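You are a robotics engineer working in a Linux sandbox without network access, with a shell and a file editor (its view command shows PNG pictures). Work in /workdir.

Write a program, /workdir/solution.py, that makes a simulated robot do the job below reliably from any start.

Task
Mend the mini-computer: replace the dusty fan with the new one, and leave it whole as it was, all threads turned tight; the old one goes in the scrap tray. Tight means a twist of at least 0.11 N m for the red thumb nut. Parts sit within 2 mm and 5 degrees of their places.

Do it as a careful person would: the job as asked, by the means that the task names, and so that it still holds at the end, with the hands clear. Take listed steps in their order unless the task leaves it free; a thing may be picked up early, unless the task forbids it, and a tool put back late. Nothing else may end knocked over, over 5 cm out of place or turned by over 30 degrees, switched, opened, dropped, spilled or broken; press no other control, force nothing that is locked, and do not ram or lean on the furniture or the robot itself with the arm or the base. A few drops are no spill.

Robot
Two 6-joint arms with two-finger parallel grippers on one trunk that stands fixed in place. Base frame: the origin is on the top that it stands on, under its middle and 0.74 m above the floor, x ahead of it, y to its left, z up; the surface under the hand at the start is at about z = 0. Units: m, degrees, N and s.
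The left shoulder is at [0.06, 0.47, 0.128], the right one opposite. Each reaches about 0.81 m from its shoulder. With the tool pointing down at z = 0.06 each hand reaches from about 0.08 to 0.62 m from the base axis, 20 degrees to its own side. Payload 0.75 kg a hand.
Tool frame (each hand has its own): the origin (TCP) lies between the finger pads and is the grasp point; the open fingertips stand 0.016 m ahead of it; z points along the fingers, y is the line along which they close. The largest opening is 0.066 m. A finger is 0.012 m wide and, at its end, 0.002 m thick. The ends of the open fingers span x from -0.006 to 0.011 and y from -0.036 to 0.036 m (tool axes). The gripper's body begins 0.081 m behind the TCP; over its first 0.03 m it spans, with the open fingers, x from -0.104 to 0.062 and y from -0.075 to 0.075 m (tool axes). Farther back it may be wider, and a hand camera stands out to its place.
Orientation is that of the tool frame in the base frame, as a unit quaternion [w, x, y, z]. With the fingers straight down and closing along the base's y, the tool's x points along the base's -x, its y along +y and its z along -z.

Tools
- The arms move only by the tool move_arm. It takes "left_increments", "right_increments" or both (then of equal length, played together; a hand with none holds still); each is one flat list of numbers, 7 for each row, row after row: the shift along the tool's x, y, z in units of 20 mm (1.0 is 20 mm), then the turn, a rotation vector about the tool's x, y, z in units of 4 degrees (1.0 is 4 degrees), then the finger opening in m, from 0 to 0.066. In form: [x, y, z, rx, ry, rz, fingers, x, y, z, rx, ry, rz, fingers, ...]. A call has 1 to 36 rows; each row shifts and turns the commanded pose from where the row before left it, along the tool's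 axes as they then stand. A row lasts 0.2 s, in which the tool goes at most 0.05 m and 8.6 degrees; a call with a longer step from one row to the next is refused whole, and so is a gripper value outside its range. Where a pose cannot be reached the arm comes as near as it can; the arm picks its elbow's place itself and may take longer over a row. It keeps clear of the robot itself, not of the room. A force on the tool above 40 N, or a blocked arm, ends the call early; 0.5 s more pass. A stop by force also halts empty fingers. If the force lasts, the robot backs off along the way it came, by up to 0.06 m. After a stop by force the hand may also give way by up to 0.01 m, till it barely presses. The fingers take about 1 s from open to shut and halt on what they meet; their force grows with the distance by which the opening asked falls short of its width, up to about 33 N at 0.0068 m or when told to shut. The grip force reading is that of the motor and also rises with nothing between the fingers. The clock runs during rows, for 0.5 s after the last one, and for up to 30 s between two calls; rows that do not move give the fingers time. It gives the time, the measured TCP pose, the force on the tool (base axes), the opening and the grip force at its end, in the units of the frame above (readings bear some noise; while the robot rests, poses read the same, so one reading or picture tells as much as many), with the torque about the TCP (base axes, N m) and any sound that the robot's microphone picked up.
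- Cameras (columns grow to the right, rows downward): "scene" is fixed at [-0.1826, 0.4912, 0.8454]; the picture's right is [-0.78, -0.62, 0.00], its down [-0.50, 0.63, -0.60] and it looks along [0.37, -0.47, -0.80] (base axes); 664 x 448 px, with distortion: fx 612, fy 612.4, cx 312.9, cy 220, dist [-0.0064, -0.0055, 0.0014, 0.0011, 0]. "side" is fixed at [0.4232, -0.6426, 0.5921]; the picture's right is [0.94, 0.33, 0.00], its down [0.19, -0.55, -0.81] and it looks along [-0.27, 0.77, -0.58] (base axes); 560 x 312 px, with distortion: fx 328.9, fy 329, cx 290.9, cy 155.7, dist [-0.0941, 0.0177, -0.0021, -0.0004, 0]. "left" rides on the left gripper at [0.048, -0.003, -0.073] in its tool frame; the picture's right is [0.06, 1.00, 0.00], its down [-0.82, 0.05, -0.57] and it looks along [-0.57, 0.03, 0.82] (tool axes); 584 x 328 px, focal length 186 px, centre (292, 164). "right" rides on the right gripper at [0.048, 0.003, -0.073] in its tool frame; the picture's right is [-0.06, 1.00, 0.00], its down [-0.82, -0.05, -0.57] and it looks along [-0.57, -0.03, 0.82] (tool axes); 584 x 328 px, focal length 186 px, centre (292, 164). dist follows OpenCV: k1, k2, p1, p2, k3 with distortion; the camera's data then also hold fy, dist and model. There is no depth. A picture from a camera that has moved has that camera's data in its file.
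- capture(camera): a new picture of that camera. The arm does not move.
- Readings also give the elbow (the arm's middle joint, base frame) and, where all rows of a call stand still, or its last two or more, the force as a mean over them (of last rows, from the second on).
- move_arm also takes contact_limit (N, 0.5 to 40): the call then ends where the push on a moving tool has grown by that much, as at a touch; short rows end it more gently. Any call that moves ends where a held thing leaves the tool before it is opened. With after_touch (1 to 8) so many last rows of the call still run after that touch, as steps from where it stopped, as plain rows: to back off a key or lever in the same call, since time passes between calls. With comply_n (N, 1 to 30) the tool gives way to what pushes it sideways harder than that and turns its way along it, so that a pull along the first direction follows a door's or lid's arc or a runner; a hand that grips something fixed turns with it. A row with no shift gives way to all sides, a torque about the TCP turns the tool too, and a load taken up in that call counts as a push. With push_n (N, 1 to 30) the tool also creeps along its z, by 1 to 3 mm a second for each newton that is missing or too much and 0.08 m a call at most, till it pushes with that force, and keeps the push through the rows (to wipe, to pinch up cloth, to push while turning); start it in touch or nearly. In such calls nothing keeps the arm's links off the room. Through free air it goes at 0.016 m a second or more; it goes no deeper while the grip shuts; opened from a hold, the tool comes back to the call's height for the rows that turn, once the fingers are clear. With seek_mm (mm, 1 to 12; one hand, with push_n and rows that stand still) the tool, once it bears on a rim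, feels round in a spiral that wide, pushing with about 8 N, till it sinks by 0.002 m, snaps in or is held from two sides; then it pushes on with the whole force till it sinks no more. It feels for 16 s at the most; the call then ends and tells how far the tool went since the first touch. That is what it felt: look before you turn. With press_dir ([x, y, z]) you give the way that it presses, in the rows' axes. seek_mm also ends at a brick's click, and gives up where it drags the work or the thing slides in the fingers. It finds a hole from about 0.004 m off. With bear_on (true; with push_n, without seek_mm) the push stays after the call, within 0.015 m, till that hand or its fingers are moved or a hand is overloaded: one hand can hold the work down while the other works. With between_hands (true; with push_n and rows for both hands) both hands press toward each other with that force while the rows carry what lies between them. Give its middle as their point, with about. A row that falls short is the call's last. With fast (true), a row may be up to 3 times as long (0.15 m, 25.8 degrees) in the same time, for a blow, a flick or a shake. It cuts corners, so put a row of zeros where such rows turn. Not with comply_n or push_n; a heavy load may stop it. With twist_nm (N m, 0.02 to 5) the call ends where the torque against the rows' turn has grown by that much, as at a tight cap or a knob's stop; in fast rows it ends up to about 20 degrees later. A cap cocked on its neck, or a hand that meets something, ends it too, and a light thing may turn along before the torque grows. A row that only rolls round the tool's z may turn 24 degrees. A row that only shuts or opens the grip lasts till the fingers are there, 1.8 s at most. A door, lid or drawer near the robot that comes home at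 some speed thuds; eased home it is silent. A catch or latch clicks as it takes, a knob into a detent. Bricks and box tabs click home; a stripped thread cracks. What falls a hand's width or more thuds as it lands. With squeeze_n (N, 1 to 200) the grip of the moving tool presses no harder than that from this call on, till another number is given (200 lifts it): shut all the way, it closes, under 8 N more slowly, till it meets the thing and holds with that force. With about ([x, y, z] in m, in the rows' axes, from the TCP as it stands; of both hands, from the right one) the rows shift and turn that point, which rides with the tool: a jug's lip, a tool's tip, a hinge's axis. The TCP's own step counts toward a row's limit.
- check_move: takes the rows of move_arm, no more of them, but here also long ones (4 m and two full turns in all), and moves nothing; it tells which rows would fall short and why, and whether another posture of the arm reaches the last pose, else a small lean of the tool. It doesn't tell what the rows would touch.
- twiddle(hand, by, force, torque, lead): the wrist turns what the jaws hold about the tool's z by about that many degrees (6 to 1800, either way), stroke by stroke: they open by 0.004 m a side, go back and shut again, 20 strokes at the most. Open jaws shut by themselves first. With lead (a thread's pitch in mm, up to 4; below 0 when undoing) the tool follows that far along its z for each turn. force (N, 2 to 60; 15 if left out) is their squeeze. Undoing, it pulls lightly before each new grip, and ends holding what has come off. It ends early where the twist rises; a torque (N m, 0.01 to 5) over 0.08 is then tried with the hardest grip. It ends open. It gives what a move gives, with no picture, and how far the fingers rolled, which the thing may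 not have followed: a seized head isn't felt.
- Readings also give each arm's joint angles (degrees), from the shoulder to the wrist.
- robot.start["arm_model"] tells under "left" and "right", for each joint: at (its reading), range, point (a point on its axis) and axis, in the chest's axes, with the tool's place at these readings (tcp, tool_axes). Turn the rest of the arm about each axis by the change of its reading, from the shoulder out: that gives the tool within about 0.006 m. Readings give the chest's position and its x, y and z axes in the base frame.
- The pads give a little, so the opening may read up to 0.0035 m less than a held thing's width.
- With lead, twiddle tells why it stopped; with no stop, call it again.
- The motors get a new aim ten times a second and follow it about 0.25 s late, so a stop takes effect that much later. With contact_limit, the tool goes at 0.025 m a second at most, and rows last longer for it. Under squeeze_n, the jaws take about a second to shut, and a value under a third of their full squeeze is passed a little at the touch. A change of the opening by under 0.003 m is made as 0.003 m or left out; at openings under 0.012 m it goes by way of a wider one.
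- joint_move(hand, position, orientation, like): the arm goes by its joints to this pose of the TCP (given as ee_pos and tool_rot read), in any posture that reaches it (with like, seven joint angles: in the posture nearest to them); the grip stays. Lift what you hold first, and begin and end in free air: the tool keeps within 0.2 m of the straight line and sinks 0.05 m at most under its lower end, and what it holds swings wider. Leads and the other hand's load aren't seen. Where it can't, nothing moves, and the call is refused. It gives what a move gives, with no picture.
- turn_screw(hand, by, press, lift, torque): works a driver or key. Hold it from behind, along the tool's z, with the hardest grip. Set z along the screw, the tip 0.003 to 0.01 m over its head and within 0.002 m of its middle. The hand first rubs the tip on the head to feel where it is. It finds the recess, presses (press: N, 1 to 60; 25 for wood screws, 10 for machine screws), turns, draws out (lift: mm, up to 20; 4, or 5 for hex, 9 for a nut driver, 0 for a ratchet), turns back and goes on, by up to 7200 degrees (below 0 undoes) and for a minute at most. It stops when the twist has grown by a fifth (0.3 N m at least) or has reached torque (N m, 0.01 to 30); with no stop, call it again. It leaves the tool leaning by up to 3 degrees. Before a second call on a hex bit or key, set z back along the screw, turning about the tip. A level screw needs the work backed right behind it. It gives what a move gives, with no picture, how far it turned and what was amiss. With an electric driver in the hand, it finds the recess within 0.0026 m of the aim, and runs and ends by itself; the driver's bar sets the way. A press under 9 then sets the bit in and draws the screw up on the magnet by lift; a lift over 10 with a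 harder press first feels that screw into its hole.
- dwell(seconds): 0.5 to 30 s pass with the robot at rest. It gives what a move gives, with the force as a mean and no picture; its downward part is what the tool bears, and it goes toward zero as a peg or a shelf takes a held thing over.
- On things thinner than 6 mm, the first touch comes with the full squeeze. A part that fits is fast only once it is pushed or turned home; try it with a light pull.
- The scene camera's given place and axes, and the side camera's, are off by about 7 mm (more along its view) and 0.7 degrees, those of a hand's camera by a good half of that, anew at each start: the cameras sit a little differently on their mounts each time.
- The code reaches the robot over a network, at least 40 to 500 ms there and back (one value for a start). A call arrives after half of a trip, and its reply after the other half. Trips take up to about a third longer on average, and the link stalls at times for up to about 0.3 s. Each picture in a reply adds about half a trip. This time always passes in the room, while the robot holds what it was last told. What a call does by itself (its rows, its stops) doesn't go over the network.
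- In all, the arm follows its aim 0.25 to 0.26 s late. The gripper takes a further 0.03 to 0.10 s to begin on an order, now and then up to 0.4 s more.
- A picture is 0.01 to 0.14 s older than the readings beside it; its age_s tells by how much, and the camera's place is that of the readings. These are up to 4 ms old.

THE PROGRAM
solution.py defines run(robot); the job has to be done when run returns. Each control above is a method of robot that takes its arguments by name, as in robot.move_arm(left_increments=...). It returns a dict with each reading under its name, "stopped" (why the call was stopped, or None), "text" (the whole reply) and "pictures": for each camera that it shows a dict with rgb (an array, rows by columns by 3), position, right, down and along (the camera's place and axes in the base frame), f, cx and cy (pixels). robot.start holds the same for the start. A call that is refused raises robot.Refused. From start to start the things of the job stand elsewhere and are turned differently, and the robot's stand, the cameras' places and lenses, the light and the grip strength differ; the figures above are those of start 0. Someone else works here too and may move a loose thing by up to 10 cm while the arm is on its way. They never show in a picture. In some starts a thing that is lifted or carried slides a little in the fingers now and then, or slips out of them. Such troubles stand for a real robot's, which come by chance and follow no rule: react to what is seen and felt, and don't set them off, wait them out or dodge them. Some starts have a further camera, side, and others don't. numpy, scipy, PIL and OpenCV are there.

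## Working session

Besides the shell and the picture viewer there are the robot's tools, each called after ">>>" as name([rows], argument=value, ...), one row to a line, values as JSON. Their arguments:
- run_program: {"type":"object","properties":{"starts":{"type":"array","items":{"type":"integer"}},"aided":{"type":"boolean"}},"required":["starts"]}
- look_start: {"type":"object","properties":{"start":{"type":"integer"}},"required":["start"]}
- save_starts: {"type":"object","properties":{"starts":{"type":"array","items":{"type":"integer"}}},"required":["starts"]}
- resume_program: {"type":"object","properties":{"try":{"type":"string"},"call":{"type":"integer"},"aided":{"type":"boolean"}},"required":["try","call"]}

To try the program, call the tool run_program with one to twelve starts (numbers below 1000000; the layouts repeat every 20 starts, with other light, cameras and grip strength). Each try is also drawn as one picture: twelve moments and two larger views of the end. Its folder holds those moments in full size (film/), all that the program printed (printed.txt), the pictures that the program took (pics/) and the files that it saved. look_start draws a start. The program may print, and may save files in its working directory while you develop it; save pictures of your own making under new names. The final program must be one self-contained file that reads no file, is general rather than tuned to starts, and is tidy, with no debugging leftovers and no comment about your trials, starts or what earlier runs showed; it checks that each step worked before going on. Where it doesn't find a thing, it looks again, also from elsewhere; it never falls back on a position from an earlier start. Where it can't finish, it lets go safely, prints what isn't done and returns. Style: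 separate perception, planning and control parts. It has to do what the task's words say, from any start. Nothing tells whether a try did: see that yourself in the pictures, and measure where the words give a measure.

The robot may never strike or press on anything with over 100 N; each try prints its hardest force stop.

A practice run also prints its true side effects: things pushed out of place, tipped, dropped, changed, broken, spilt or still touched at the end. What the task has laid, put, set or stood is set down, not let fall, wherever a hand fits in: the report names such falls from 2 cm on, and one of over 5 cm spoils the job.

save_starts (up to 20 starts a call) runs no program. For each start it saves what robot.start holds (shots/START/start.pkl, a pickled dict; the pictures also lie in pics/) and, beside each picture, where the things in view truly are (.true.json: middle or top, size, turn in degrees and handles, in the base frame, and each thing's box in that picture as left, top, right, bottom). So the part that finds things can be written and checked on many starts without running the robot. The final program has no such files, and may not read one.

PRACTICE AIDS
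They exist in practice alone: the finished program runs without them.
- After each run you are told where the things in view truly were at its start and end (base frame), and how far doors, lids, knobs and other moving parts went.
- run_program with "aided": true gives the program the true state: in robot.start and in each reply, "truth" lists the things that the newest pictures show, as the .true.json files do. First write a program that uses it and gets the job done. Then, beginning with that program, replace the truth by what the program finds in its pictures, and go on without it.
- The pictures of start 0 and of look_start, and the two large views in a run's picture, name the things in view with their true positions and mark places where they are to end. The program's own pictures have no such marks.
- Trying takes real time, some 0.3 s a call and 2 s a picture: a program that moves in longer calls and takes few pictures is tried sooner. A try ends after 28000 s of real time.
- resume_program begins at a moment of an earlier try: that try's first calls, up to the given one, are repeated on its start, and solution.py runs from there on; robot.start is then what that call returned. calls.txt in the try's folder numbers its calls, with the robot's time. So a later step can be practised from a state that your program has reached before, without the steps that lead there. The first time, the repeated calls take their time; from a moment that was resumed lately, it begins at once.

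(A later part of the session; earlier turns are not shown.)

```bash
cd /workdir && ls && wc -l src/*.py solution.py && cat src/e_job.py
```

```text
dev
pics
runs
shots
solution.py
src
src_024
src_025
start0
   117 src/a_geometry.py
   432 src/b_perception.py
   244 src/c_planning.py
   269 src/d_control.py
   518 src/e_job.py
  1642 solution.py
  3222 total
# ---------------------------------------------------------------------------------------------------------------------
# The job
# ---------------------------------------------------------------------------------------------------------------------

LOOSE, LEANING = Slack(15 * MM, (5, 5, 10)), Slack((15 * MM, 15 * MM, 10 * MM), (12, 12, 15))
STANDING, ON_TABLE = Slack((20 * MM, 20 * MM, MM), (1, 1, 20)), Slack((10 * MM, 10 * MM, 0.2 * MM), (0.2, 0.2, 10))
ON_STUD, ON_PINS = Slack((0.1 * MM, 0.1 * MM, 4 * MM), 0.3), Slack(0.3 * MM, 0.3)
STROKE = 320
NUT_HOME, NUT_NEARLY_HOME, NUT_NEARLY_OFF = 0.0502, 0.0515, 0.0524
FELT_TWIST, PROOF_TWIST = 0.085, 0.16


class Scene:
    """What is known of the things on the table, and the means to learn more."""

    def __init__(self, robot):
        self.robot = robot
        self.bench = Bench()
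        self.arms = [Arm(robot, side, self.bench) for side in ("left", "right")]
        self.out = list(self.arms)
        self.where, self.lost = {}, {CASE, NEW_FAN, SCRAP_TRAY}
        self.fitted = {THE_NUT, THE_LID, THE_OLD_FAN}
        self.close_up = None

    def use(self, arm):
        """Take the other arms out of the way."""
        for other in self.out:
            if other is not arm:
                other.fly(other.linkage.upright(level(0.31, 0.42 * other.sign), 0.20))
        self.out = [arm] if arm else []

    def look_of(self, shape):
        """The shape that a thing shows now, and its pose in the thing's frame; the computer's depends on its state."""
        if shape is CASE and THE_LID in self.fitted:
            return CLOSED_LID if THE_NUT in self.fitted else LID, THE_LID.seat
        return shape, np.eye(4)

    def overviews(self):
        """Pictures of the table, batch by batch: from the fixed cameras, then from the hands as they look round."""
        self.use(None)
        yield [View(self.robot.capture(camera=name)["pictures"][name]) for name in fixed_cameras(self.robot)]
        for x, y in ((0.25, 0.15), (0.12, 0.22)):
            for arm in self.arms:
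                self.use(arm)
                for roll in (0, 120, -120):
                    arm.fly(arm.linkage.upright(level(x, y * arm.sign), 0.22, roll))
                    yield [arm.look()]

    def search_in(self, views, shape):
        seen, seat = self.look_of(shape)
        leans = shape in (NEW_FAN, OLD_FAN)
        frame = search(views, seen, 0.006 if leans else seat[2, 3], LEANING if leans else STANDING,
                       possible=lambda guess: self.bench.elbow_room(guess[:3, 3]) > -0.7 * shape.size[0])
        note("spot", shape.name, frame)  # dev
        if frame is not None:
            self.where[shape] = frame if leans else levelled(frame, 0)
            self.lost.discard(shape)

    def place_of(self, shape):
        """Where a thing was last seen; a lost one is looked for."""
        batches = self.overviews()
        while shape in self.lost:
            views = next(batches, None)
            if views is None:
                raise Setback(f"the {shape.name} is nowhere to be seen")
            self.search_in(views, shape)
        return self.where[shape]

    def footprints(self, but=None):
        return [shape.corners(frame) for shape, frame in self.where.items() if shape is not but]

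    def pose_of(self, part):
        return self.place_of(CASE) @ part.seat if part in self.fitted else self.place_of(part.shape)

    def sight(self, arm, shape, slack):
        """A thing's pose in a new picture from a hand, which is kept as a close-up in the thing's own frame."""
        seen, seat = self.look_of(shape)
        view = arm.look()
        found = locate(view, seen, self.where[shape] @ seat, slack, radius=0.13)
        note("see", seen.name, round(found.share, 2), found.count, found.frame, truth=view)  # dev
        if found.share < 0.8 * seen.clear:
            self.lost.add(shape)
            raise Setback(f"the {shape.name} is not where it was")
        self.where[shape] = found.frame @ inverse(seat)
        self.close_up = view.placed(inverse(self.where[shape]) @ view.camera)
        return self.where[shape]

    def see_computer(self, arm):
        self.where[CASE] = levelled(arm.learn_level(self.sight(arm, CASE, LOOSE)), 0)
        return self.where[CASE]

    def see(self, arm, part):
        if part in self.fitted:
            return self.see_computer(arm) @ part.seat
        return self.sight(arm, part.shape, ON_TABLE if part is THE_NUT else LEANING)

    def see_nut_on_stud(self, arm):
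        """The height, in the computer, of the nut on its stud."""
        case = self.see_computer(arm)
        found = fit_slid(self.close_up, NUT, THE_NUT.seat, ON_STUD, grid([0], [0], (-2, -4, 0)) * MM)
        note("nut", round(found.share, 2), found.frame)  # dev
        if found.share < 0.4:
            self.fitted.discard(THE_NUT)
            self.where[NUT] = case @ THE_NUT.seat
            raise Setback("the thumb nut is not on its stud")
        return found.frame[2, 3]


class Handler(Scene):
    """Picks parts up, sets them down and fits them into the computer."""

    def __init__(self, robot):
        super().__init__(robot)
        self.calibrated, self.obstructed = [], []

    # Choosing hands, grips and spots

    def comfort(self, arm, goal):
        """Rates a tool pose; below 5 it is out of reach.

        It is best well within reach, with the gripper's body away from tall things, the wrist unwound, the fingers
        level with each other (beside a leaning part, not on what it leans on), and unlike any that was obstructed.
        """
        crowding = max(0.0, 0.02 - self.bench.elbow_room(carry(goal, GRIPPER_BODY)).min())
        roll = abs(arm.linkage.roll(goal))
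        failures = sum(apart(goal, other) < 0.06 and abs(goal[:3, 1] @ other[:3, 1]) > 0.7 for other in self.obstructed)
        ease = min(arm.linkage.ease(goal), arm.linkage.ease(raised(goal, 0.06)))
        rating = min(ease, 35) - 400 * crowding - 0.03 * roll - 150 * abs(goal[2, 1]) - 40 * failures
        return ease if ease < 5 else max(rating, 6 + rating / 500)

    def best_pose(self, arm, part, grip, frame, in_case):
        """Of the equal poses of a part, the one that is best to grip, as (comfort, pose)."""
        poses = part.variants(frame)[::2 if in_case and part.shape.symmetry == 90 else 1]
        return max(((self.comfort(arm, place @ grip), place) for place in poses), key=lambda entry: entry[0])

    def hand_for(self, part, goal=None, in_case=False):
        """The arm and grip that can take a part to its goal; if there is none, the other arm first passes it on."""
        options = [(arm, grip) for grip in part.grips for arm in self.arms]
        for _ in range(2):
            frame = self.pose_of(part)
            here = np.array([self.best_pose(arm, part, grip, frame, part in self.fitted)[0] for arm, grip in options])
            there = here if goal is None else np.array([self.best_pose(arm, part, grip, goal, in_case)[0]
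                                                        for arm, grip in options])
            both = np.minimum(here, there)
            note("hand for", part.shape.name, here, there)  # dev
            if both.max() >= 5:
                liking = [6 * (arm in self.out) + 15 * (grip is part.grips[0]) for arm, grip in options]
                return options[np.where(both >= 5, both + liking, 0).argmax()]
            (giver, grip), (taker, _) = options[here.argmax()], options[there.argmax()]
            if giver is taker:
                return options[both.argmax()]
            self.pick_up(giver, part, grip)
            self.set_aside(giver, taker)
        raise Setback(f"no hand can take the {part.shape.name} where it belongs")

    def spot_for(self, shape, near, arms):
        """A free place for a thing; the place where the lid will go is kept free while it is still on."""
        footprints = self.footprints(but=shape)
        radius, linkages = max(np.linalg.norm(shape.size[:2]) / 2, 0.04), [arm.linkage for arm in arms]
        spot = self.bench.spot(radius, near, footprints, linkages)
        if shape is LID or THE_LID not in self.fitted:
            return spot
        kept = self.spot_for(LID, self.where[CASE], self.hand_for(THE_LID)[:1])
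        beside = None if kept is None else self.bench.spot(radius, near, footprints + [carry(kept, ring(0.1, 16))], linkages)
        return spot if beside is None else beside

    # Picking up and setting down

    def call_on(self, arm):
        """Bring an arm into play; the first time it learns its own error from the computer."""
        if arm not in self.calibrated:
            case = self.place_of(CASE)
            self.use(arm)
            self.calibrated.append(arm)
            arm.fly(arm.linkage.vantage(arm.linkage.upright(case, 0.15), case, 10))
            self.see_computer(arm)
        self.use(arm)

    def close_in(self, arm, part, grip):
        """Come down on a part, looking again at each stage, till the open fingers stand beside it; gives its pose."""
        frame = self.best_pose(arm, part, grip, self.pose_of(part), part in self.fitted)[1]
        arm.fly(arm.linkage.vantage(raised(frame @ grip, 0.10), frame, 0))
        frame = self.best_pose(arm, part, grip, self.see(arm, part), part in self.fitted)[1]
        for standoff in (0.05, 0.025):
            arm.fly(arm.linkage.vantage(frame @ grip @ level(z=-standoff), frame, 0), NEAR)
            before, frame = frame, part.nearest_variant(self.see(arm, part), frame)
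            if apart(before, frame) > standoff / 3 or abs(turn_between(before, frame)) > 12:
                raise Setback(f"the {part.shape.name} has moved")
        arm.open(part.opening)
        arm.go(frame @ grip @ level(z=-0.02), NEAR._replace(height=0.01), pace=0.006)
        arm.go(frame @ grip, FINE, pace=0.006)
        if (arm.tool - frame @ grip)[2, 3] > 4.5 * MM:
            raise Setback(f"the fingers do not get down beside the {part.shape.name}")
        return frame

    def pick_up(self, arm, part, grip):
        self.pose_of(part)
        self.call_on(arm)
        arm.open()
        try:
            frame = self.close_in(arm, part, grip)
            arm.grasp(part, part.squeeze)
        except Setback:
            self.obstructed.append(arm.goal)
            raise
        self.take(arm, part, inverse(arm.tool) @ frame)

    def take(self, arm, part, held):
        self.where[part.shape] = arm.tool @ held
        self.fitted.discard(part)
        arm.load = Load(part, held)
        arm.lift(0.02)
        arm.rise_to(arm.clearance())
        arm.look()

    def fetch(self, part, goal=None):
        arm, grip = self.hand_for(part, goal)
        self.pick_up(arm, part, grip)
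        return arm

    def let_go(self, arm):
        part, held = arm.load
        arm.relax()
        self.where[part.shape] = arm.tool @ held
        arm.open(min(Arm.OPEN, part.width + 0.014))
        arm.lift(0.03)

    def set_down(self, arm, place):
        """Lower the load till the table or a tray bears it, let go, and look whether it stands there."""
        part = arm.load.part
        arm.fly(raised(place @ inverse(arm.load.frame), 0.045))
        arm.look()
        goal = place @ inverse(arm.load.frame)
        arm.go(raised(goal, 0.010), NEAR, pace=0.008)
        arm.sink(goal[2, 3] - part.overrun, lean=0.8)
        if arm.tool[2, 3] > goal[2, 3] + 0.007:
            self.bench.bare[tuple(self.bench.cells(carry(place, ring(0.02, 8))).T)] = False
            raise Setback(f"something lies where the {part.shape.name} was to go")
        self.let_go(arm)
        self.where[part.shape] = levelled(self.where[part.shape], place[2, 3])
        return self.see(arm, part)

    def set_aside(self, arm, taker=None):
        """Put the load on the bare table, within the reach of the arm that is to take it up again."""
        part, held = arm.load
        spot = self.spot_for(part.shape, arm.tool, {arm, taker or arm})
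        note("spot for", part.shape.name, spot)  # dev
        if spot is None:
            raise Setback(f"there is no room to put the {part.shape.name} down")
        tools = [arm.linkage.upright(spot, held[2, 3], roll) for roll in range(-120, 121, 20)]
        tool = max(tools, key=lambda tool: self.comfort(arm, tool) - 0.05 * abs(turn_between(tool, arm.tool)))
        self.set_down(arm, with_yaw(spot, yaw_of(tool @ held)))

    # Fitting

    def bring(self, part):
        """Fetch a part and hold it just above its pins or stud; gives the arm and the seat in the computer's frame."""
        if apart(self.pose_of(part), self.place_of(CASE)) < 0.06 + part.shape.size[0] / 2:
            self.set_aside(self.fetch(part))
        arm, grip = self.hand_for(part, self.place_of(CASE) @ part.seat, in_case=True)
        self.call_on(arm)
        case = self.place_of(CASE)
        seat = self.best_pose(arm, part, grip, case @ part.seat, in_case=True)[1]
        if part is THE_NUT:
            seat = arm.linkage.upright(seat, grip[2, 3], -STROKE / 2) @ inverse(grip)
        seat = inverse(case) @ seat
        for height, tolerance in ((0.06, ROUGH), (0.025, NEAR), (0.015, NEAR)):
            arm.fly(raised(self.where[CASE] @ seat @ grip, height), tolerance)
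            self.see_computer(arm)
        self.pick_up(arm, part, grip)
        for height, tolerance in ((0.035, ROUGH), (0.02, NEAR), (0.005, NEAR)):
            self.hover(arm, seat, height, tolerance)
        return arm, seat

    def hover(self, arm, seat, height, tolerance):
        """Hold the load some way above its pins or stud, and look; once more if it has slid in the fingers.

        The lid hides the computer, and goes by the look that was taken beforehand.
        """
        for _ in range(3):
            (part, held), case = arm.load, self.where[CASE]
            arm.fly(raised(case @ seat @ inverse(held), part.entry + height), tolerance)
            if part is THE_LID:
                arm.look()
            elif apart(self.see_computer(arm), case) > 3 * MM + height / 2:
                raise Setback("the computer has moved")
            if np.linalg.norm((arm.load.frame - held)[:3, 3]) < 2 * MM:
                return

    def lower_into_place(self, arm, seat):
        """Thread the load onto its pins or stud from just above them, and lower it to its seat."""
        part, held = arm.load
        load, seat = arm.tool @ held, self.where[CASE] @ seat
        turn = turn_between(seat, load) if part.shape.symmetry else 0.0
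        arm.aim(carry(load, part.guide), carry(raised(seat, part.entry), part.guide), turn)
        seated = arm.tool[2, 3] + seat[2, 3] - (arm.tool @ held)[2, 3]
        note("seated at", seated / MM)  # dev
        for radius in (1.5 * MM, 2.5 * MM, 3.5 * MM, None):
            if arm.sink(seated + max(part.entry - 4 * MM, 1.5 * MM)):
                break
            if radius is None:
                raise Setback(f"the {part.shape.name} did not go on")
            arm.stir(radius)
        for radius in (MM, 2 * MM, None):
            arm.sink(seated - part.overrun / 3, straight=True)
            if arm.tool[2, 3] < seated + 1.5 * MM or radius is None:
                break
            arm.stir(radius)
        note("placed", inverse(self.where[CASE]) @ arm.tool @ held)  # dev
        if arm.tool[2, 3] > seated + 2.2 * MM:
            raise Setback(f"the {part.shape.name} does not go down to its seat")

    def check_seat(self, part, found):
        """Count a part as fitted if this pose, in the computer's frame, is its seat."""
        error = inverse(part.nearest_variant(part.seat, found)) @ found
        note("sits", part.shape.name, error)  # dev
        if np.linalg.norm(error[:2, 3]) > 3 * MM or error[2, 3] > 1.8 * MM or max(tilt_of(error), abs(yaw_of(error))) > 3:
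            raise Setback(f"the {part.shape.name} does not sit properly")
        self.fitted.add(part)

    # The thumb nut

    def reach_nut(self, roll):
        """Bring the better placed hand above the nut on its stud, with the wrist rolled to an angle."""
        nut = self.pose_of(THE_NUT)
        arm = max(self.arms, key=lambda arm: self.comfort(arm, arm.linkage.upright(nut, 0.02)) + 10 * (arm in self.out))
        self.call_on(arm)
        if apart(arm.tool, self.pose_of(THE_NUT)) > 3 * MM:
            arm.fly(arm.linkage.upright(self.pose_of(THE_NUT), 0.07))
            arm.roll(roll - arm.rolled())
            for height in (0.06, 0.042):
                arm.fly(arm.above(self.see(arm, THE_NUT), height), NEAR)
        return arm

    def grip_nut(self, arm, roll, squeeze):
        """Take hold of the nut, with the wrist rolled to an angle and on the stud's axis; gives the nut's height."""
        arm.open(THE_NUT.opening)
        arm.roll(roll - arm.rolled())
        height = self.see_nut_on_stud(arm)
        nut = self.where[CASE] @ level(x=THE_NUT.seat[0, 3], z=height)
        if apart(nut, arm.tool) > 6 * MM:
            raise Setback("the computer has moved")
        arm.go(arm.above(nut, THE_NUT.grips[0][2, 3]), FINE, pace=0.012)
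        arm.grasp(THE_NUT, squeeze)
        return height

    def unscrew(self):
        """Turn the nut till it has been near the end of its thread for three strokes running, and lift it off."""
        arm, height, near_end = self.reach_nut(STROKE / 2), 0.0, 0
        for _ in range(14):
            height = self.grip_nut(arm, STROKE / 2, THE_NUT.squeeze if height < NUT_HOME or near_end == 2 else 15)
            arm.roll(-STROKE)
            near_end = near_end + 1 if height > NUT_NEARLY_OFF else 0
            if near_end == 3:
                break
        else:
            raise Setback("the thumb nut does not come undone")
        gripped, case = arm.tool, self.where[CASE]
        held = inverse(gripped) @ case @ THE_NUT.seat
        arm.lift(0.012)
        arm.load = Load(THE_NUT, held)
        try:
            nut = inverse(self.sight(arm, CASE, LOOSE)) @ arm.tool @ arm.load.frame
        finally:
            held, arm.load, self.where[CASE] = arm.load.frame, None, case
        note("lifted", nut)  # dev
        if nut[2, 3] < THE_NUT.seat[2, 3] + 3 * MM:
            arm.go(gripped, NEAR, pace=0.004)
            raise Setback("the thumb nut is still on its thread")
        self.take(arm, THE_NUT, held)
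        return arm

    def recover(self):
        """Get to a safe state with empty hands, from which any step can start anew."""
        for arm in self.out:
            if arm.load and arm.holds(arm.load.part):
                arm.lift(0.02)
                self.place_of(CASE)
                self.use(arm)
                self.set_aside(arm)
            elif arm.load:
                self.where[arm.load.part.shape] = levelled(arm.tool @ arm.load.frame, 0.012)
            arm.relax()
            arm.open()
            arm.rise_to(0.13)


class Job(Handler):
    """The steps of the repair. Each one checks its own result and can be started anew after a setback."""

    def survey(self):
        first = [View(self.robot.start["pictures"][name]) for name in fixed_cameras(self.robot)]
        for views in self.overviews():
            for view in first + views:
                self.bench.add(view)
            self.bench.find_tall_things(self.footprints())
            for shape in list(self.lost):
                self.search_in(first + views, shape)
            self.bench.find_tall_things(self.footprints())
            first = []
            if not self.lost and self.spot_for(LID, self.where[CASE], self.hand_for(THE_LID)[:1]) is not None:
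                return
        if self.lost:
            raise Setback("not found: " + ", ".join(shape.name for shape in self.lost))

    def lay_new_fan_ready(self):
        self.hand_for(THE_NEW_FAN, self.place_of(CASE) @ THE_NEW_FAN.seat, in_case=True)

    def take_nut_off(self):
        self.set_aside(self.unscrew() if THE_NUT in self.fitted else self.fetch(THE_NUT))

    def take_lid_off(self):
        self.set_aside(self.fetch(THE_LID))

    def scrap_old_fan(self):
        part = THE_OLD_FAN
        arm = self.fetch(part, self.place_of(SCRAP_TRAY))
        for height in (0.12, 0.085):
            place = self.best_pose(arm, part, part.grips[0], self.where[SCRAP_TRAY] @ level(z=height, yaw=90), True)[1]
            arm.fly(place @ part.grips[0])
            self.where[SCRAP_TRAY] = levelled(self.sight(arm, SCRAP_TRAY, STANDING), 0)
        fan = self.set_down(arm, part.nearest_variant(raised(self.where[SCRAP_TRAY], 0.003), place))
        note("in tray", inverse(self.where[SCRAP_TRAY]) @ fan)  # dev
        if apart(fan, self.where[SCRAP_TRAY]) > 0.025 or tilt_of(fan) > 10:
            raise Setback("the dusty fan does not lie in the scrap tray")

    def fit_new_fan(self):
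        arm, seat = self.bring(THE_NEW_FAN)
        self.lower_into_place(arm, seat)
        self.let_go(arm)
        self.see_computer(arm)
        found = fit_edges(self.close_up, NEW_FAN, seat, ON_PINS, reaches=(2, 1.5))
        note("on pins", found.share, found.frame)  # dev
        if found.share < 0.48:
            raise Setback("the new fan is not on its pins")
        self.check_seat(THE_NEW_FAN, found.frame)

    def put_lid_on(self):
        arm, seat = self.bring(THE_LID)
        self.lower_into_place(arm, seat)
        self.let_go(arm)
        self.check_seat(THE_LID, inverse(self.where[CASE]) @ self.see(arm, THE_LID))

    def put_nut_on(self):
        arm, seat = self.bring(THE_NUT)
        self.lower_into_place(arm, seat)
        arm.relax()
        arm.roll(STROKE)
        case = self.see_computer(arm)
        self.check_seat(THE_NUT, inverse(case) @ arm.tool @ arm.load.frame)
        arm.open(THE_NUT.opening)
        del self.where[NUT]
        self.see_nut_on_stud(arm)

    def tighten_nut(self):
        """Run the nut down till the twist rises, then wring it, a little harder each time, till it proves tight."""
        if THE_NUT not in self.fitted:
            self.put_nut_on()
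        arm = self.reach_nut(-STROKE / 2)
        arm.roll(-STROKE / 2 - arm.rolled())
        idle, squeeze, resists = [arm.roll(6) for _ in range(8)], 25, False
        for _ in range(20):
            near_home = self.grip_nut(arm, -STROKE / 2, squeeze) < NUT_NEARLY_HOME
            if near_home and resists:
                twists = np.sort([arm.roll(6) for _ in range(7)]) - np.median(idle)
                note("twist", twists[-2], "idle", np.median(idle))  # dev
                if twists[-2] > PROOF_TWIST:
                    return
                resists = np.median(twists) > FELT_TWIST
                squeeze += 5 * resists
            else:
                resists = arm.roll_till_it_resists(STROKE, 20 if near_home else 80, FELT_TWIST, idle)
        raise Setback("the thumb nut does not get tight")

    def withdraw(self):
        self.recover()
        self.use(None)

    def steps(self):
        return [self.survey, self.lay_new_fan_ready, self.take_nut_off, self.take_lid_off, self.scrap_old_fan,
                self.fit_new_fan, self.put_lid_on, self.put_nut_on, self.tighten_nut, self.withdraw]

    def attempt(self, step):
        for count in range(5):
            try:
                if count:
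                    self.recover()
                step()
                return True
            except (Setback, self.robot.Refused) as setback:
                note("SETBACK", setback)  # dev
                checkpoint(self, f"setback{_STATE['calls']}")  # dev
                print(f"{step.__name__}: {setback}")
        return False

    def give_up(self):
        """Set down what is still held, where it is if need be, and take the hands away."""
        with contextlib.suppress(Setback, self.robot.Refused):
            self.recover()
        for arm in self.arms:
            with contextlib.suppress(Setback, self.robot.Refused):
                if arm.load:
                    arm.sink(0.015, straight=True)
                    self.let_go(arm)
        with contextlib.suppress(Setback, self.robot.Refused):
            self.withdraw()


def run(robot):
    job = Job(robot)
    steps = job.steps()
    for step in steps:
        checkpoint(job, step.__name__)  # dev
        if not job.attempt(step):
            job.give_up()
            print("Not done:", ", ".join(undone.__name__.replace("_", " ") for undone in steps[steps.index(step):]))
            return
    print("Done: the new fan is in, the lid is on, the thumb nut is tight and the dusty fan is in the scrap tray.")
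```

```bash
cd /workdir && cat src/d_control.py && cat dev/build.py dev/hooks.py
```

```text
# ---------------------------------------------------------------------------------------------------------------------
# Control
# ---------------------------------------------------------------------------------------------------------------------

Tolerance = namedtuple("Tolerance", "across height turn")
ROUGH = Tolerance(8 * MM, 5 * MM, 2.5)
NEAR = Tolerance(2 * MM, 2.5 * MM, 1.2)
FINE = Tolerance(0.8 * MM, 1.3 * MM, 0.8)
Load = namedtuple("Load", "part frame")


class Setback(Exception):
    """Something did not turn out as planned; the job looks again and retries."""


class Arm:
    """One arm with its gripper and camera.

    Its joints stick, so each command leads its joint by the friction last met in that direction. Its readings are
    off by nearly constant joint offsets, which it learns by looking at things that stand level on the table.
    """

    OPEN = 0.066
    LEAD = np.radians([[0.1, 0.0, 0.35, 0.1, 0.2, 0.2], [-0.1, -1.6, -0.6, -0.1, -0.2, -0.2]])
    LEAD_RANGE = np.radians([0.3, 1.3, 1.2, 0.6, 0.9, 0.8])

    def __init__(self, robot, side, bench):
        start = robot.start
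        self.robot, self.side, self.bench, self.sign = robot, side, bench, 1 if side == "left" else -1
        self.linkage = Linkage(start["arm_model"][side],
                               pose(nearest_rotation(start["chest axes"]), start["chest position"]))
        self.offset, self.doubt = np.zeros(6), np.diag(np.radians([0.0, 0.6, 0.6, 3.0, 2.5, 0.0]) ** 2)
        self.lead, self.opening = self.LEAD.copy(), self.OPEN
        self.mount = self.load = self.goal = None
        self.read(start)
        self.resync()

    def read(self, reply):
        self.reply = {name[len(self.side) + 1:]: value for name, value in reply.items() if name.startswith(self.side)}
        self.gap = self.reply["finger_gap"]
        self.reading = pose(Rotation.from_quat(np.roll(self.reply["tool_rot"], -1)).as_matrix(), self.reply["ee_pos"])
        self.joints = self.linkage.solve(self.reading, np.radians(self.reply["joint angles"])[TURNING_JOINTS])
        self.tool, self.jacobian = self.linkage.tool_and_jacobian(self.joints + self.offset)
        self.time = reply["t"]  # dev

    def resync(self):
        """Set the robot's commanded pose to the measured one."""
        self.command = self.joints
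        try:
            self.read(self.robot.joint_move(hand=self.side, position=self.reply["ee_pos"],
                                            orientation=self.reply["tool_rot"], like=self.reply["joint angles"]))
        except self.robot.Refused:
            note("resync refused")  # dev
            self.read(self.robot.dwell(seconds=0.5))

    # Seeing

    def look(self):
        """A picture from the hand, with the fingers and the load masked."""
        view = View(self.robot.capture(camera=self.side)["pictures"][self.side])
        mount = self.mount
        if mount is None:
            found = camera_mount(view, self.reading, self.gap)
            mount = self.mount = found.frame if found.share > 0.7 else None
            note("mount", found.share, found.frame)  # dev
        if mount is None:
            mount = inverse(self.reading) @ view.camera
        view.camera = self.tool @ mount
        hide_fingers(view, self.tool, self.gap)
        keep(self, view)  # dev
        if self.load:
            self.follow_load(view.placed(mount))
            view.hide(view.project(self.load.part.shape.corners(self.tool @ self.load.frame)))
        return view

    def follow_load(self, view):
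        part, frame = self.load
        if not self.holds(part):
            raise Setback(f"the {part.shape.name} slipped from the fingers")
        found = fit_slid(view, part.shape, frame, part.play, grid((0, -3, 3), [0], (0, 3, 6, 9, -3)) * MM)
        note("held", part.shape.name, round(found.share, 2), found.count, found.frame)  # dev
        if found.share > 0.75 * part.shape.clear:
            self.load = Load(part, found.frame)

    def learn_level(self, frame):
        """Refine the joint offsets by a thing seen at this pose that truly stands level; gives its corrected pose."""
        arm, jacobian = frame[:3, 3] - self.tool[:3, 3], self.jacobian
        effect = np.array([jacobian[2] + arm[1] * jacobian[3] - arm[0] * jacobian[4], jacobian[3], jacobian[4]])
        error = np.r_[-frame[2, 3], np.cross(frame[:3, 2], Z)[:2]]
        doubt = self.doubt + np.diag(np.radians([0, 0.05, 0.05, 0.05, 0.05, 0]) ** 2)
        gain = doubt @ effect.T @ np.linalg.inv(effect @ doubt @ effect.T + np.diag([0.5 * MM, 0.002, 0.002]) ** 2)
        relative = inverse(self.tool) @ frame
        self.offset, self.doubt = self.offset + gain @ error, doubt - gain @ effect @ doubt
        self.tool, self.jacobian = self.linkage.tool_and_jacobian(self.joints + self.offset)
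        return self.tool @ relative

    # Moving

    def play(self, commands, **options):
        """Take the commanded pose through these joint angles, a row each."""
        poses = [self.linkage.tool(joints) for joints in [self.command, *commands]]
        rows = [row + [self.opening] for pair in zip(poses, poses[1:]) for row in rows_between(*pair)]
        for first in range(0, len(rows), 36):
            increments = [float(number) for row in rows[first:first + 36] for number in row]
            reply = self.robot.move_arm(**{self.side + "_increments": increments}, **options)
            self.read(reply)
            if reply["stopped"] or "out of reach" in reply["text"]:
                note(brief(reply))  # dev
                self.resync()
                raise Setback(f"the {self.side} arm stopped short: {reply['stopped'] or 'out of reach'}")
        self.command = commands[-1]

    def steer(self, change, pace):
        """Turn the joints by these angles with the tool on a straight line, each command ahead by its friction."""
        track = [self.joints] + self.linkage.path(self.joints, self.joints + change, pace)
        lead, ways, commands = self.command - self.joints, np.full(6, -1), []
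        for before, after in zip(track, track[1:]):
            moving = (abs(after - before) > 2e-4 / len(track)) & ((abs(change) > 2e-4) | (len(track) > 4))
            ways = np.where(moving, after < before, ways)
            lead = np.where(moving, self.lead[ways, range(6)], lead)
            if not commands:
                commands.append(self.command + 0.8 * (before + lead - self.command))
            commands.append(after + lead)
        self.play(commands + commands[-1:] * 2)
        for joint in np.flatnonzero((ways >= 0) & ((ways == 1) == (change < 0)) & (abs(change) > 2e-4)):
            usual, most = self.LEAD[ways[joint], joint], self.LEAD_RANGE[joint]
            self.lead[ways[joint], joint] = usual + np.clip((self.command - self.joints)[joint] - usual, -most, most)

    def go(self, goal, tolerance=ROUGH, pace=0.035):
        if tolerance is ROUGH:
            goal = self.linkage.within_reach(goal, 0)
        if self.linkage.ease(goal) < -12:
            raise Setback(f"the {self.side} arm cannot reach there")
        target = self.linkage.posture(goal) - self.offset
        scale = np.r_[tolerance.across, tolerance.across, tolerance.height, np.radians([tolerance.turn] * 3)]
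        for count in range(6):
            effect, change = self.jacobian / scale[:, None], target - self.joints
            bears_on_something = self.tool[2, 3] > goal[2, 3] + 2 * MM and self.reply["contact_force"][2] > 17
            if np.linalg.norm(effect @ change) < 1.3 or (count and bears_on_something):
                break
            self.steer(with_fewest_joints(effect, change), pace)
            _STATE.setdefault("fz", []).append(self.reply["contact_force"][2])  # dev
        count and note("go", count, goal[:3, 3] / MM, "err", offset_between(goal, self.tool), "fz", _STATE.pop("fz"), "BEARS" * bool(bears_on_something), lead=self)  # dev
        if np.linalg.norm((goal - self.tool)[:3, 3]) > 0.015:
            raise Setback(f"something is in the way of the {self.side} arm")

    def lift(self, height):
        """Go straight up, slowly, so that the load or the fingers come clear."""
        self.go(raised(self.tool, height), NEAR._replace(across=4 * MM, height=4 * MM, turn=2.5), pace=0.005)

    def rise_to(self, height):
        if self.tool[2, 3] < height - 5 * MM:
            self.go(self.above(self.tool, height - self.tool[2, 3]), pace=0.015)

    def clearance(self):
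        """The height at which the fingers and the load pass over all the low things on the table."""
        return 0.083 + (self.load.part.shape.corners(self.load.frame)[:, 2].max() if self.load else 0.019)

    def fly(self, goal, tolerance=ROUGH):
        """Go to a pose; if it is not close by, keep away from tall things and come to it from above."""
        self.goal = goal
        if apart(goal, self.tool) > 0.02 or abs(turn_between(goal, self.tool)) > 12:
            self.rise_to(self.clearance())
            height = max(goal[2, 3], self.clearance())
            place = self.bench.detour(self.linkage, self.tool, goal)
            if place is not None:
                note("detour", place)  # dev
                self.go(self.linkage.upright(place, height, self.rolled()))
                self.roll(self.linkage.roll(goal) - self.rolled())
            self.go(raised(goal, height - goal[2, 3]))
        self.go(goal, tolerance, pace=0.012)

    def above(self, frame, height):
        """The pose that points down at a frame from some height with the wrist rolled as it is."""
        return pointing_down(*frame[:3, 3] + height * Z, yaw_of(self.tool) + 180)

    def roll(self, angle):
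        """Turn the tool about its own z, clockwise seen from above; gives the twist, in N m, that it then exerts."""
        count = max(1, math.ceil(abs(angle) / 22))
        turn = np.eye(6)[ROLL] * self.linkage.roll_sense * math.radians(angle)
        self.play([self.command + turn * (row + 1) / count for row in range(count)])
        note("roll", angle, -self.reading[:3, 2] @ self.reply["moment"], math.degrees((self.command - self.joints)[ROLL]), self.gap / MM)  # dev
        return -self.reading[:3, 2] @ self.reply["moment"]

    def roll_till_it_resists(self, angle, step, rise, idle):
        """Roll in steps till the twist is well above the idle ones, to which each free step adds; tells whether so."""
        for _ in range(angle // step):
            twist = self.roll(step)
            if twist > np.median(idle) + rise:
                return True
            idle.append(twist)
        return False

    def rolled(self):
        return self.linkage.roll_sense * math.degrees(self.joints[ROLL])

    def relax(self):
        """Put each command in the middle of its friction, so that the arm neither presses nor creeps."""
        self.play(self.linkage.path(self.command, self.joints + self.lead.mean(0), 0.03))

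    def aim(self, point, target, turn):
        """Set the wrist so that sinking takes a point of the load to a target, and turn the load about the vertical.

        The wrist is shaken into place with a dying swing, which beats its friction.
        """
        held, heading, used = carry(inverse(self.tool), point), level(yaw=turn) @ self.tool, [SHOULDER] + WRIST
        centre, swing = self.command.copy(), np.zeros(6)
        centre[WRIST], swing[WRIST] = (self.joints + self.lead.mean(0))[WRIST], math.radians(1)
        for count in range(7):
            point = carry(self.tool, held)
            shifts = self.jacobian[:3] + np.cross(self.jacobian[3:].T, point - self.tool[:3, 3]).T
            turn = math.radians(turn_between(heading, self.tool))
            change = np.zeros(6)
            change[used] = np.linalg.solve(np.vstack([shifts, self.jacobian[5]])[:, used], np.r_[target - point, turn])
            change[SHOULDER] = 0
            miss = max(np.linalg.norm(shifts @ change), 0.05 * abs(turn))
            note("aim", count, "miss", shifts @ change / MM, "turn", math.degrees(turn), lead=self)  # dev
            if count == 6 or (count and miss < (0.25 + 0.12 * count) * MM):
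                return
            centre = centre + change
            sizes = np.repeat([0.8, -0.68, 0.57, -0.47, 0.38, -0.3, 0.23, -0.17, 0.12, -0.08, 0.04, 0.0], 2)
            self.play([centre + size * swing for size in sizes])

    def lean(self):
        """By how many degrees the shoulder's command bears down beyond its friction."""
        return math.degrees((self.command - self.joints - self.lead[0])[SHOULDER])

    def sink(self, height, lean=1.0, straight=False):
        """Lower the tool to a height by the shoulder, or till it bears on something; tells whether it got there."""
        while self.tool[2, 3] > height and self.lean() < lean:
            before, command = self.joints[SHOULDER], self.command.copy()
            step = min(self.tool[2, 3] - height + 2 * MM, 4 * MM) / -self.jacobian[2, SHOULDER]
            command[SHOULDER] += step - math.radians(min(0.0, self.lean() + 0.3))
            if straight and self.lean() < 0.4:
                sideways = self.jacobian[[0, 1, 5]]
                command[WRIST] -= np.linalg.solve(sideways[:, WRIST], sideways[:, SHOULDER] * step)
            self.play(self.linkage.path(self.command, command, 3 * MM) + [command])
            if self.joints[SHOULDER] - before > 0.7 * step:
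                self.lead[0, SHOULDER] = (self.command - self.joints)[SHOULDER]
            note("sink", self.tool[:3, 3] / MM, "to", height / MM, "lean", self.lean(), self.reply["contact_force"])  # dev
        return self.tool[2, 3] <= height

    def stir(self, radius):
        """Move the tool round a widening and narrowing spiral by the wrist, to find a hole or settle a part."""
        lateral = np.linalg.pinv(self.jacobian[[0, 1, 5]][:, WRIST])[:, :2]
        commands = np.tile(self.command, (36, 1))
        sizes = radius * np.interp(np.arange(36), [0, 24, 34], [0.2, 1, 0])
        commands[:, WRIST] += sizes[:, None] * np.tile(ring(1, 9)[:, :2], (4, 1)) @ lateral.T
        self.play(list(commands))
        note("stir", radius / MM, self.tool[:3, 3] / MM, "lean", self.lean())  # dev

    # Gripping

    def open(self, opening=OPEN):
        self.load = None
        if abs(opening - self.opening) > MM:
            self.opening = opening
            self.play([self.command] * 2)

    def grasp(self, part, squeeze):
        self.relax()
        self.opening = 0.0
        self.play([self.command] * 2, squeeze_n=squeeze)
        note("shut", self.gap / MM, self.reply["finger_force"], self.tool[:3, 3] / MM)  # dev
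        if not self.holds(part):
            raise Setback(f"the fingers missed the {part.shape.name}")

    def holds(self, part):
        return self.opening == 0 and -4.5 * MM < self.gap - part.width < 2.5 * MM
"""build.py final | dev [experiment.py]"""
import sys,glob,re
src=''.join(open(f).read().rstrip('\n')+'\n\n\n' for f in sorted(glob.glob('/workdir/src/*.py'))).rstrip('\n')+'\n'
if sys.argv[1]=='final': src=''.join(l for l in src.splitlines(True) if not l.rstrip().endswith('# dev'))
else: src+=open('/workdir/dev/hooks.py').read()+''.join(open(f).read() for f in sys.argv[2:])
compile(src,'solution.py','exec'); open('/workdir/solution.py','w').write(src); print(len(src.splitlines()),'lines')


import pickle, traceback, time as _time
np.set_printoptions(precision=2, suppress=True, linewidth=220)
_OUT = open('out.txt', 'w'); _VIEWS = []; _STATE = dict(calls=0, t=0.0, truth=[])
def _show(a):
    if isinstance(a, np.ndarray) and a.shape == (4, 4):
        R = a @ np.diag([-1.0, 1, -1, 1]) if a[2, 2] < 0 else a
        tilt = np.degrees(np.cross(Z, R[:3, 2]))[:2]
        return '<%.1f %.1f %.1f y%.1f t%.1f,%.1f>' % (*a[:3, 3] / MM, yaw_of(R), *tilt)
    if isinstance(a, np.ndarray) and a.shape == (6,) and abs(a).max() < 0.5 and _STATE.get('err'):
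        return str(np.r_[a[:3] / MM, np.degrees(a[3:])])
    if isinstance(a, (float, np.floating)): return '%.2f' % a
    return str(a)
def note(*a, lead=None, truth=None):
    _STATE['err'] = any(isinstance(x, str) and x == 'err' for x in a)
    s = ' '.join(_show(x) for x in a)
    if lead is not None: s = lead.side[0] + ' ' + s + ' cj %s' % np.degrees(lead.command - lead.joints)
    if truth is not None: s += ' v%d' % (len(_VIEWS) - 1)
    print('%d %.0f %s' % (_STATE['calls'], _STATE['t'], s), file=_OUT, flush=True)
def brief(r): return ' | '.join(l for l in r['text'].split('\n') if not l.startswith(('left_', 'right_', 'chest', 'truth')))[:400]
def keep(arm, view):
    _VIEWS.append(dict(picture=_STATE['picture'], camera=view.camera, tool=arm.tool.copy(), gap=arm.gap, mount=arm.mount, side=arm.side, call=_STATE['calls'],
                       joints=arm.joints.copy(), offset=arm.offset.copy(), load=arm.load and (arm.load.part.shape.name, arm.load.frame), truth=_STATE['truth']))
class Counting:
    def __init__(s, robot): s._robot = robot; s.start = robot.start; s.Refused = robot.Refused
    def __getattr__(s, name):
        def call(**kw):
            _STATE['calls'] += 1
            r = getattr(s._robot, name)(**kw)
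            if 't' in r: _STATE['t'] = r['t']
            _STATE['text'] = ' | '.join(l for l in brief(r).split(' | ') if not l.startswith(('t:', 'left joints allow', 'right joints allow', 'stops so far', 'hardest press')))
            if _STATE['text'] and name == 'move_arm' and not r['stopped']: note('TEXT', _STATE['text'][:200])
            if name == 'capture': _STATE['picture'] = r['pictures'][kw['camera']]; _STATE['truth'] = r.get('truth', [])
            return r
        return call
_NAMED = lambda: {k: v for k, v in globals().items() if isinstance(v, (Shape, Part))}
class _P(pickle.Pickler):
    def persistent_id(s, o):
        if isinstance(o, Counting): return 'robot'
        if isinstance(o, (Shape, Part)): return next(k for k, v in _NAMED().items() if v is o)
        if isinstance(o, type) and o.__name__ in globals() and globals()[o.__name__] is o and o.__module__ == __name__: return o.__name__
class _U(pickle.Unpickler):
    def persistent_load(s, k): return _STATE['robot'] if k == 'robot' else globals()[k]
def checkpoint(job, name):
    note('=== ' + name)
    try:
        with open('ck_%s.pkl' % name, 'wb') as f: _P(f).dump((job, _STATE['calls']))
    except Exception as e: note('checkpoint failed', e)
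def restore(robot, run, name):
    with open('/workdir/runs/%s/ck_%s.pkl' % (run, name), 'rb') as f: job, _STATE['calls'] = _U(f).load()
    robot.start.setdefault('pictures', {}).update(scene=None, side=None)
    return job
_run = run
def run(robot):
    robot = _STATE['robot'] = Counting(robot); t0 = _time.time()
    try: (experiment if 'experiment' in globals() else _run)(robot)
    except Exception: note(traceback.format_exc()); print(traceback.format_exc()[-300:])
    finally:
        note('end; real', _time.time() - t0); pickle.dump(_VIEWS, open('views.pkl', 'wb'))
```

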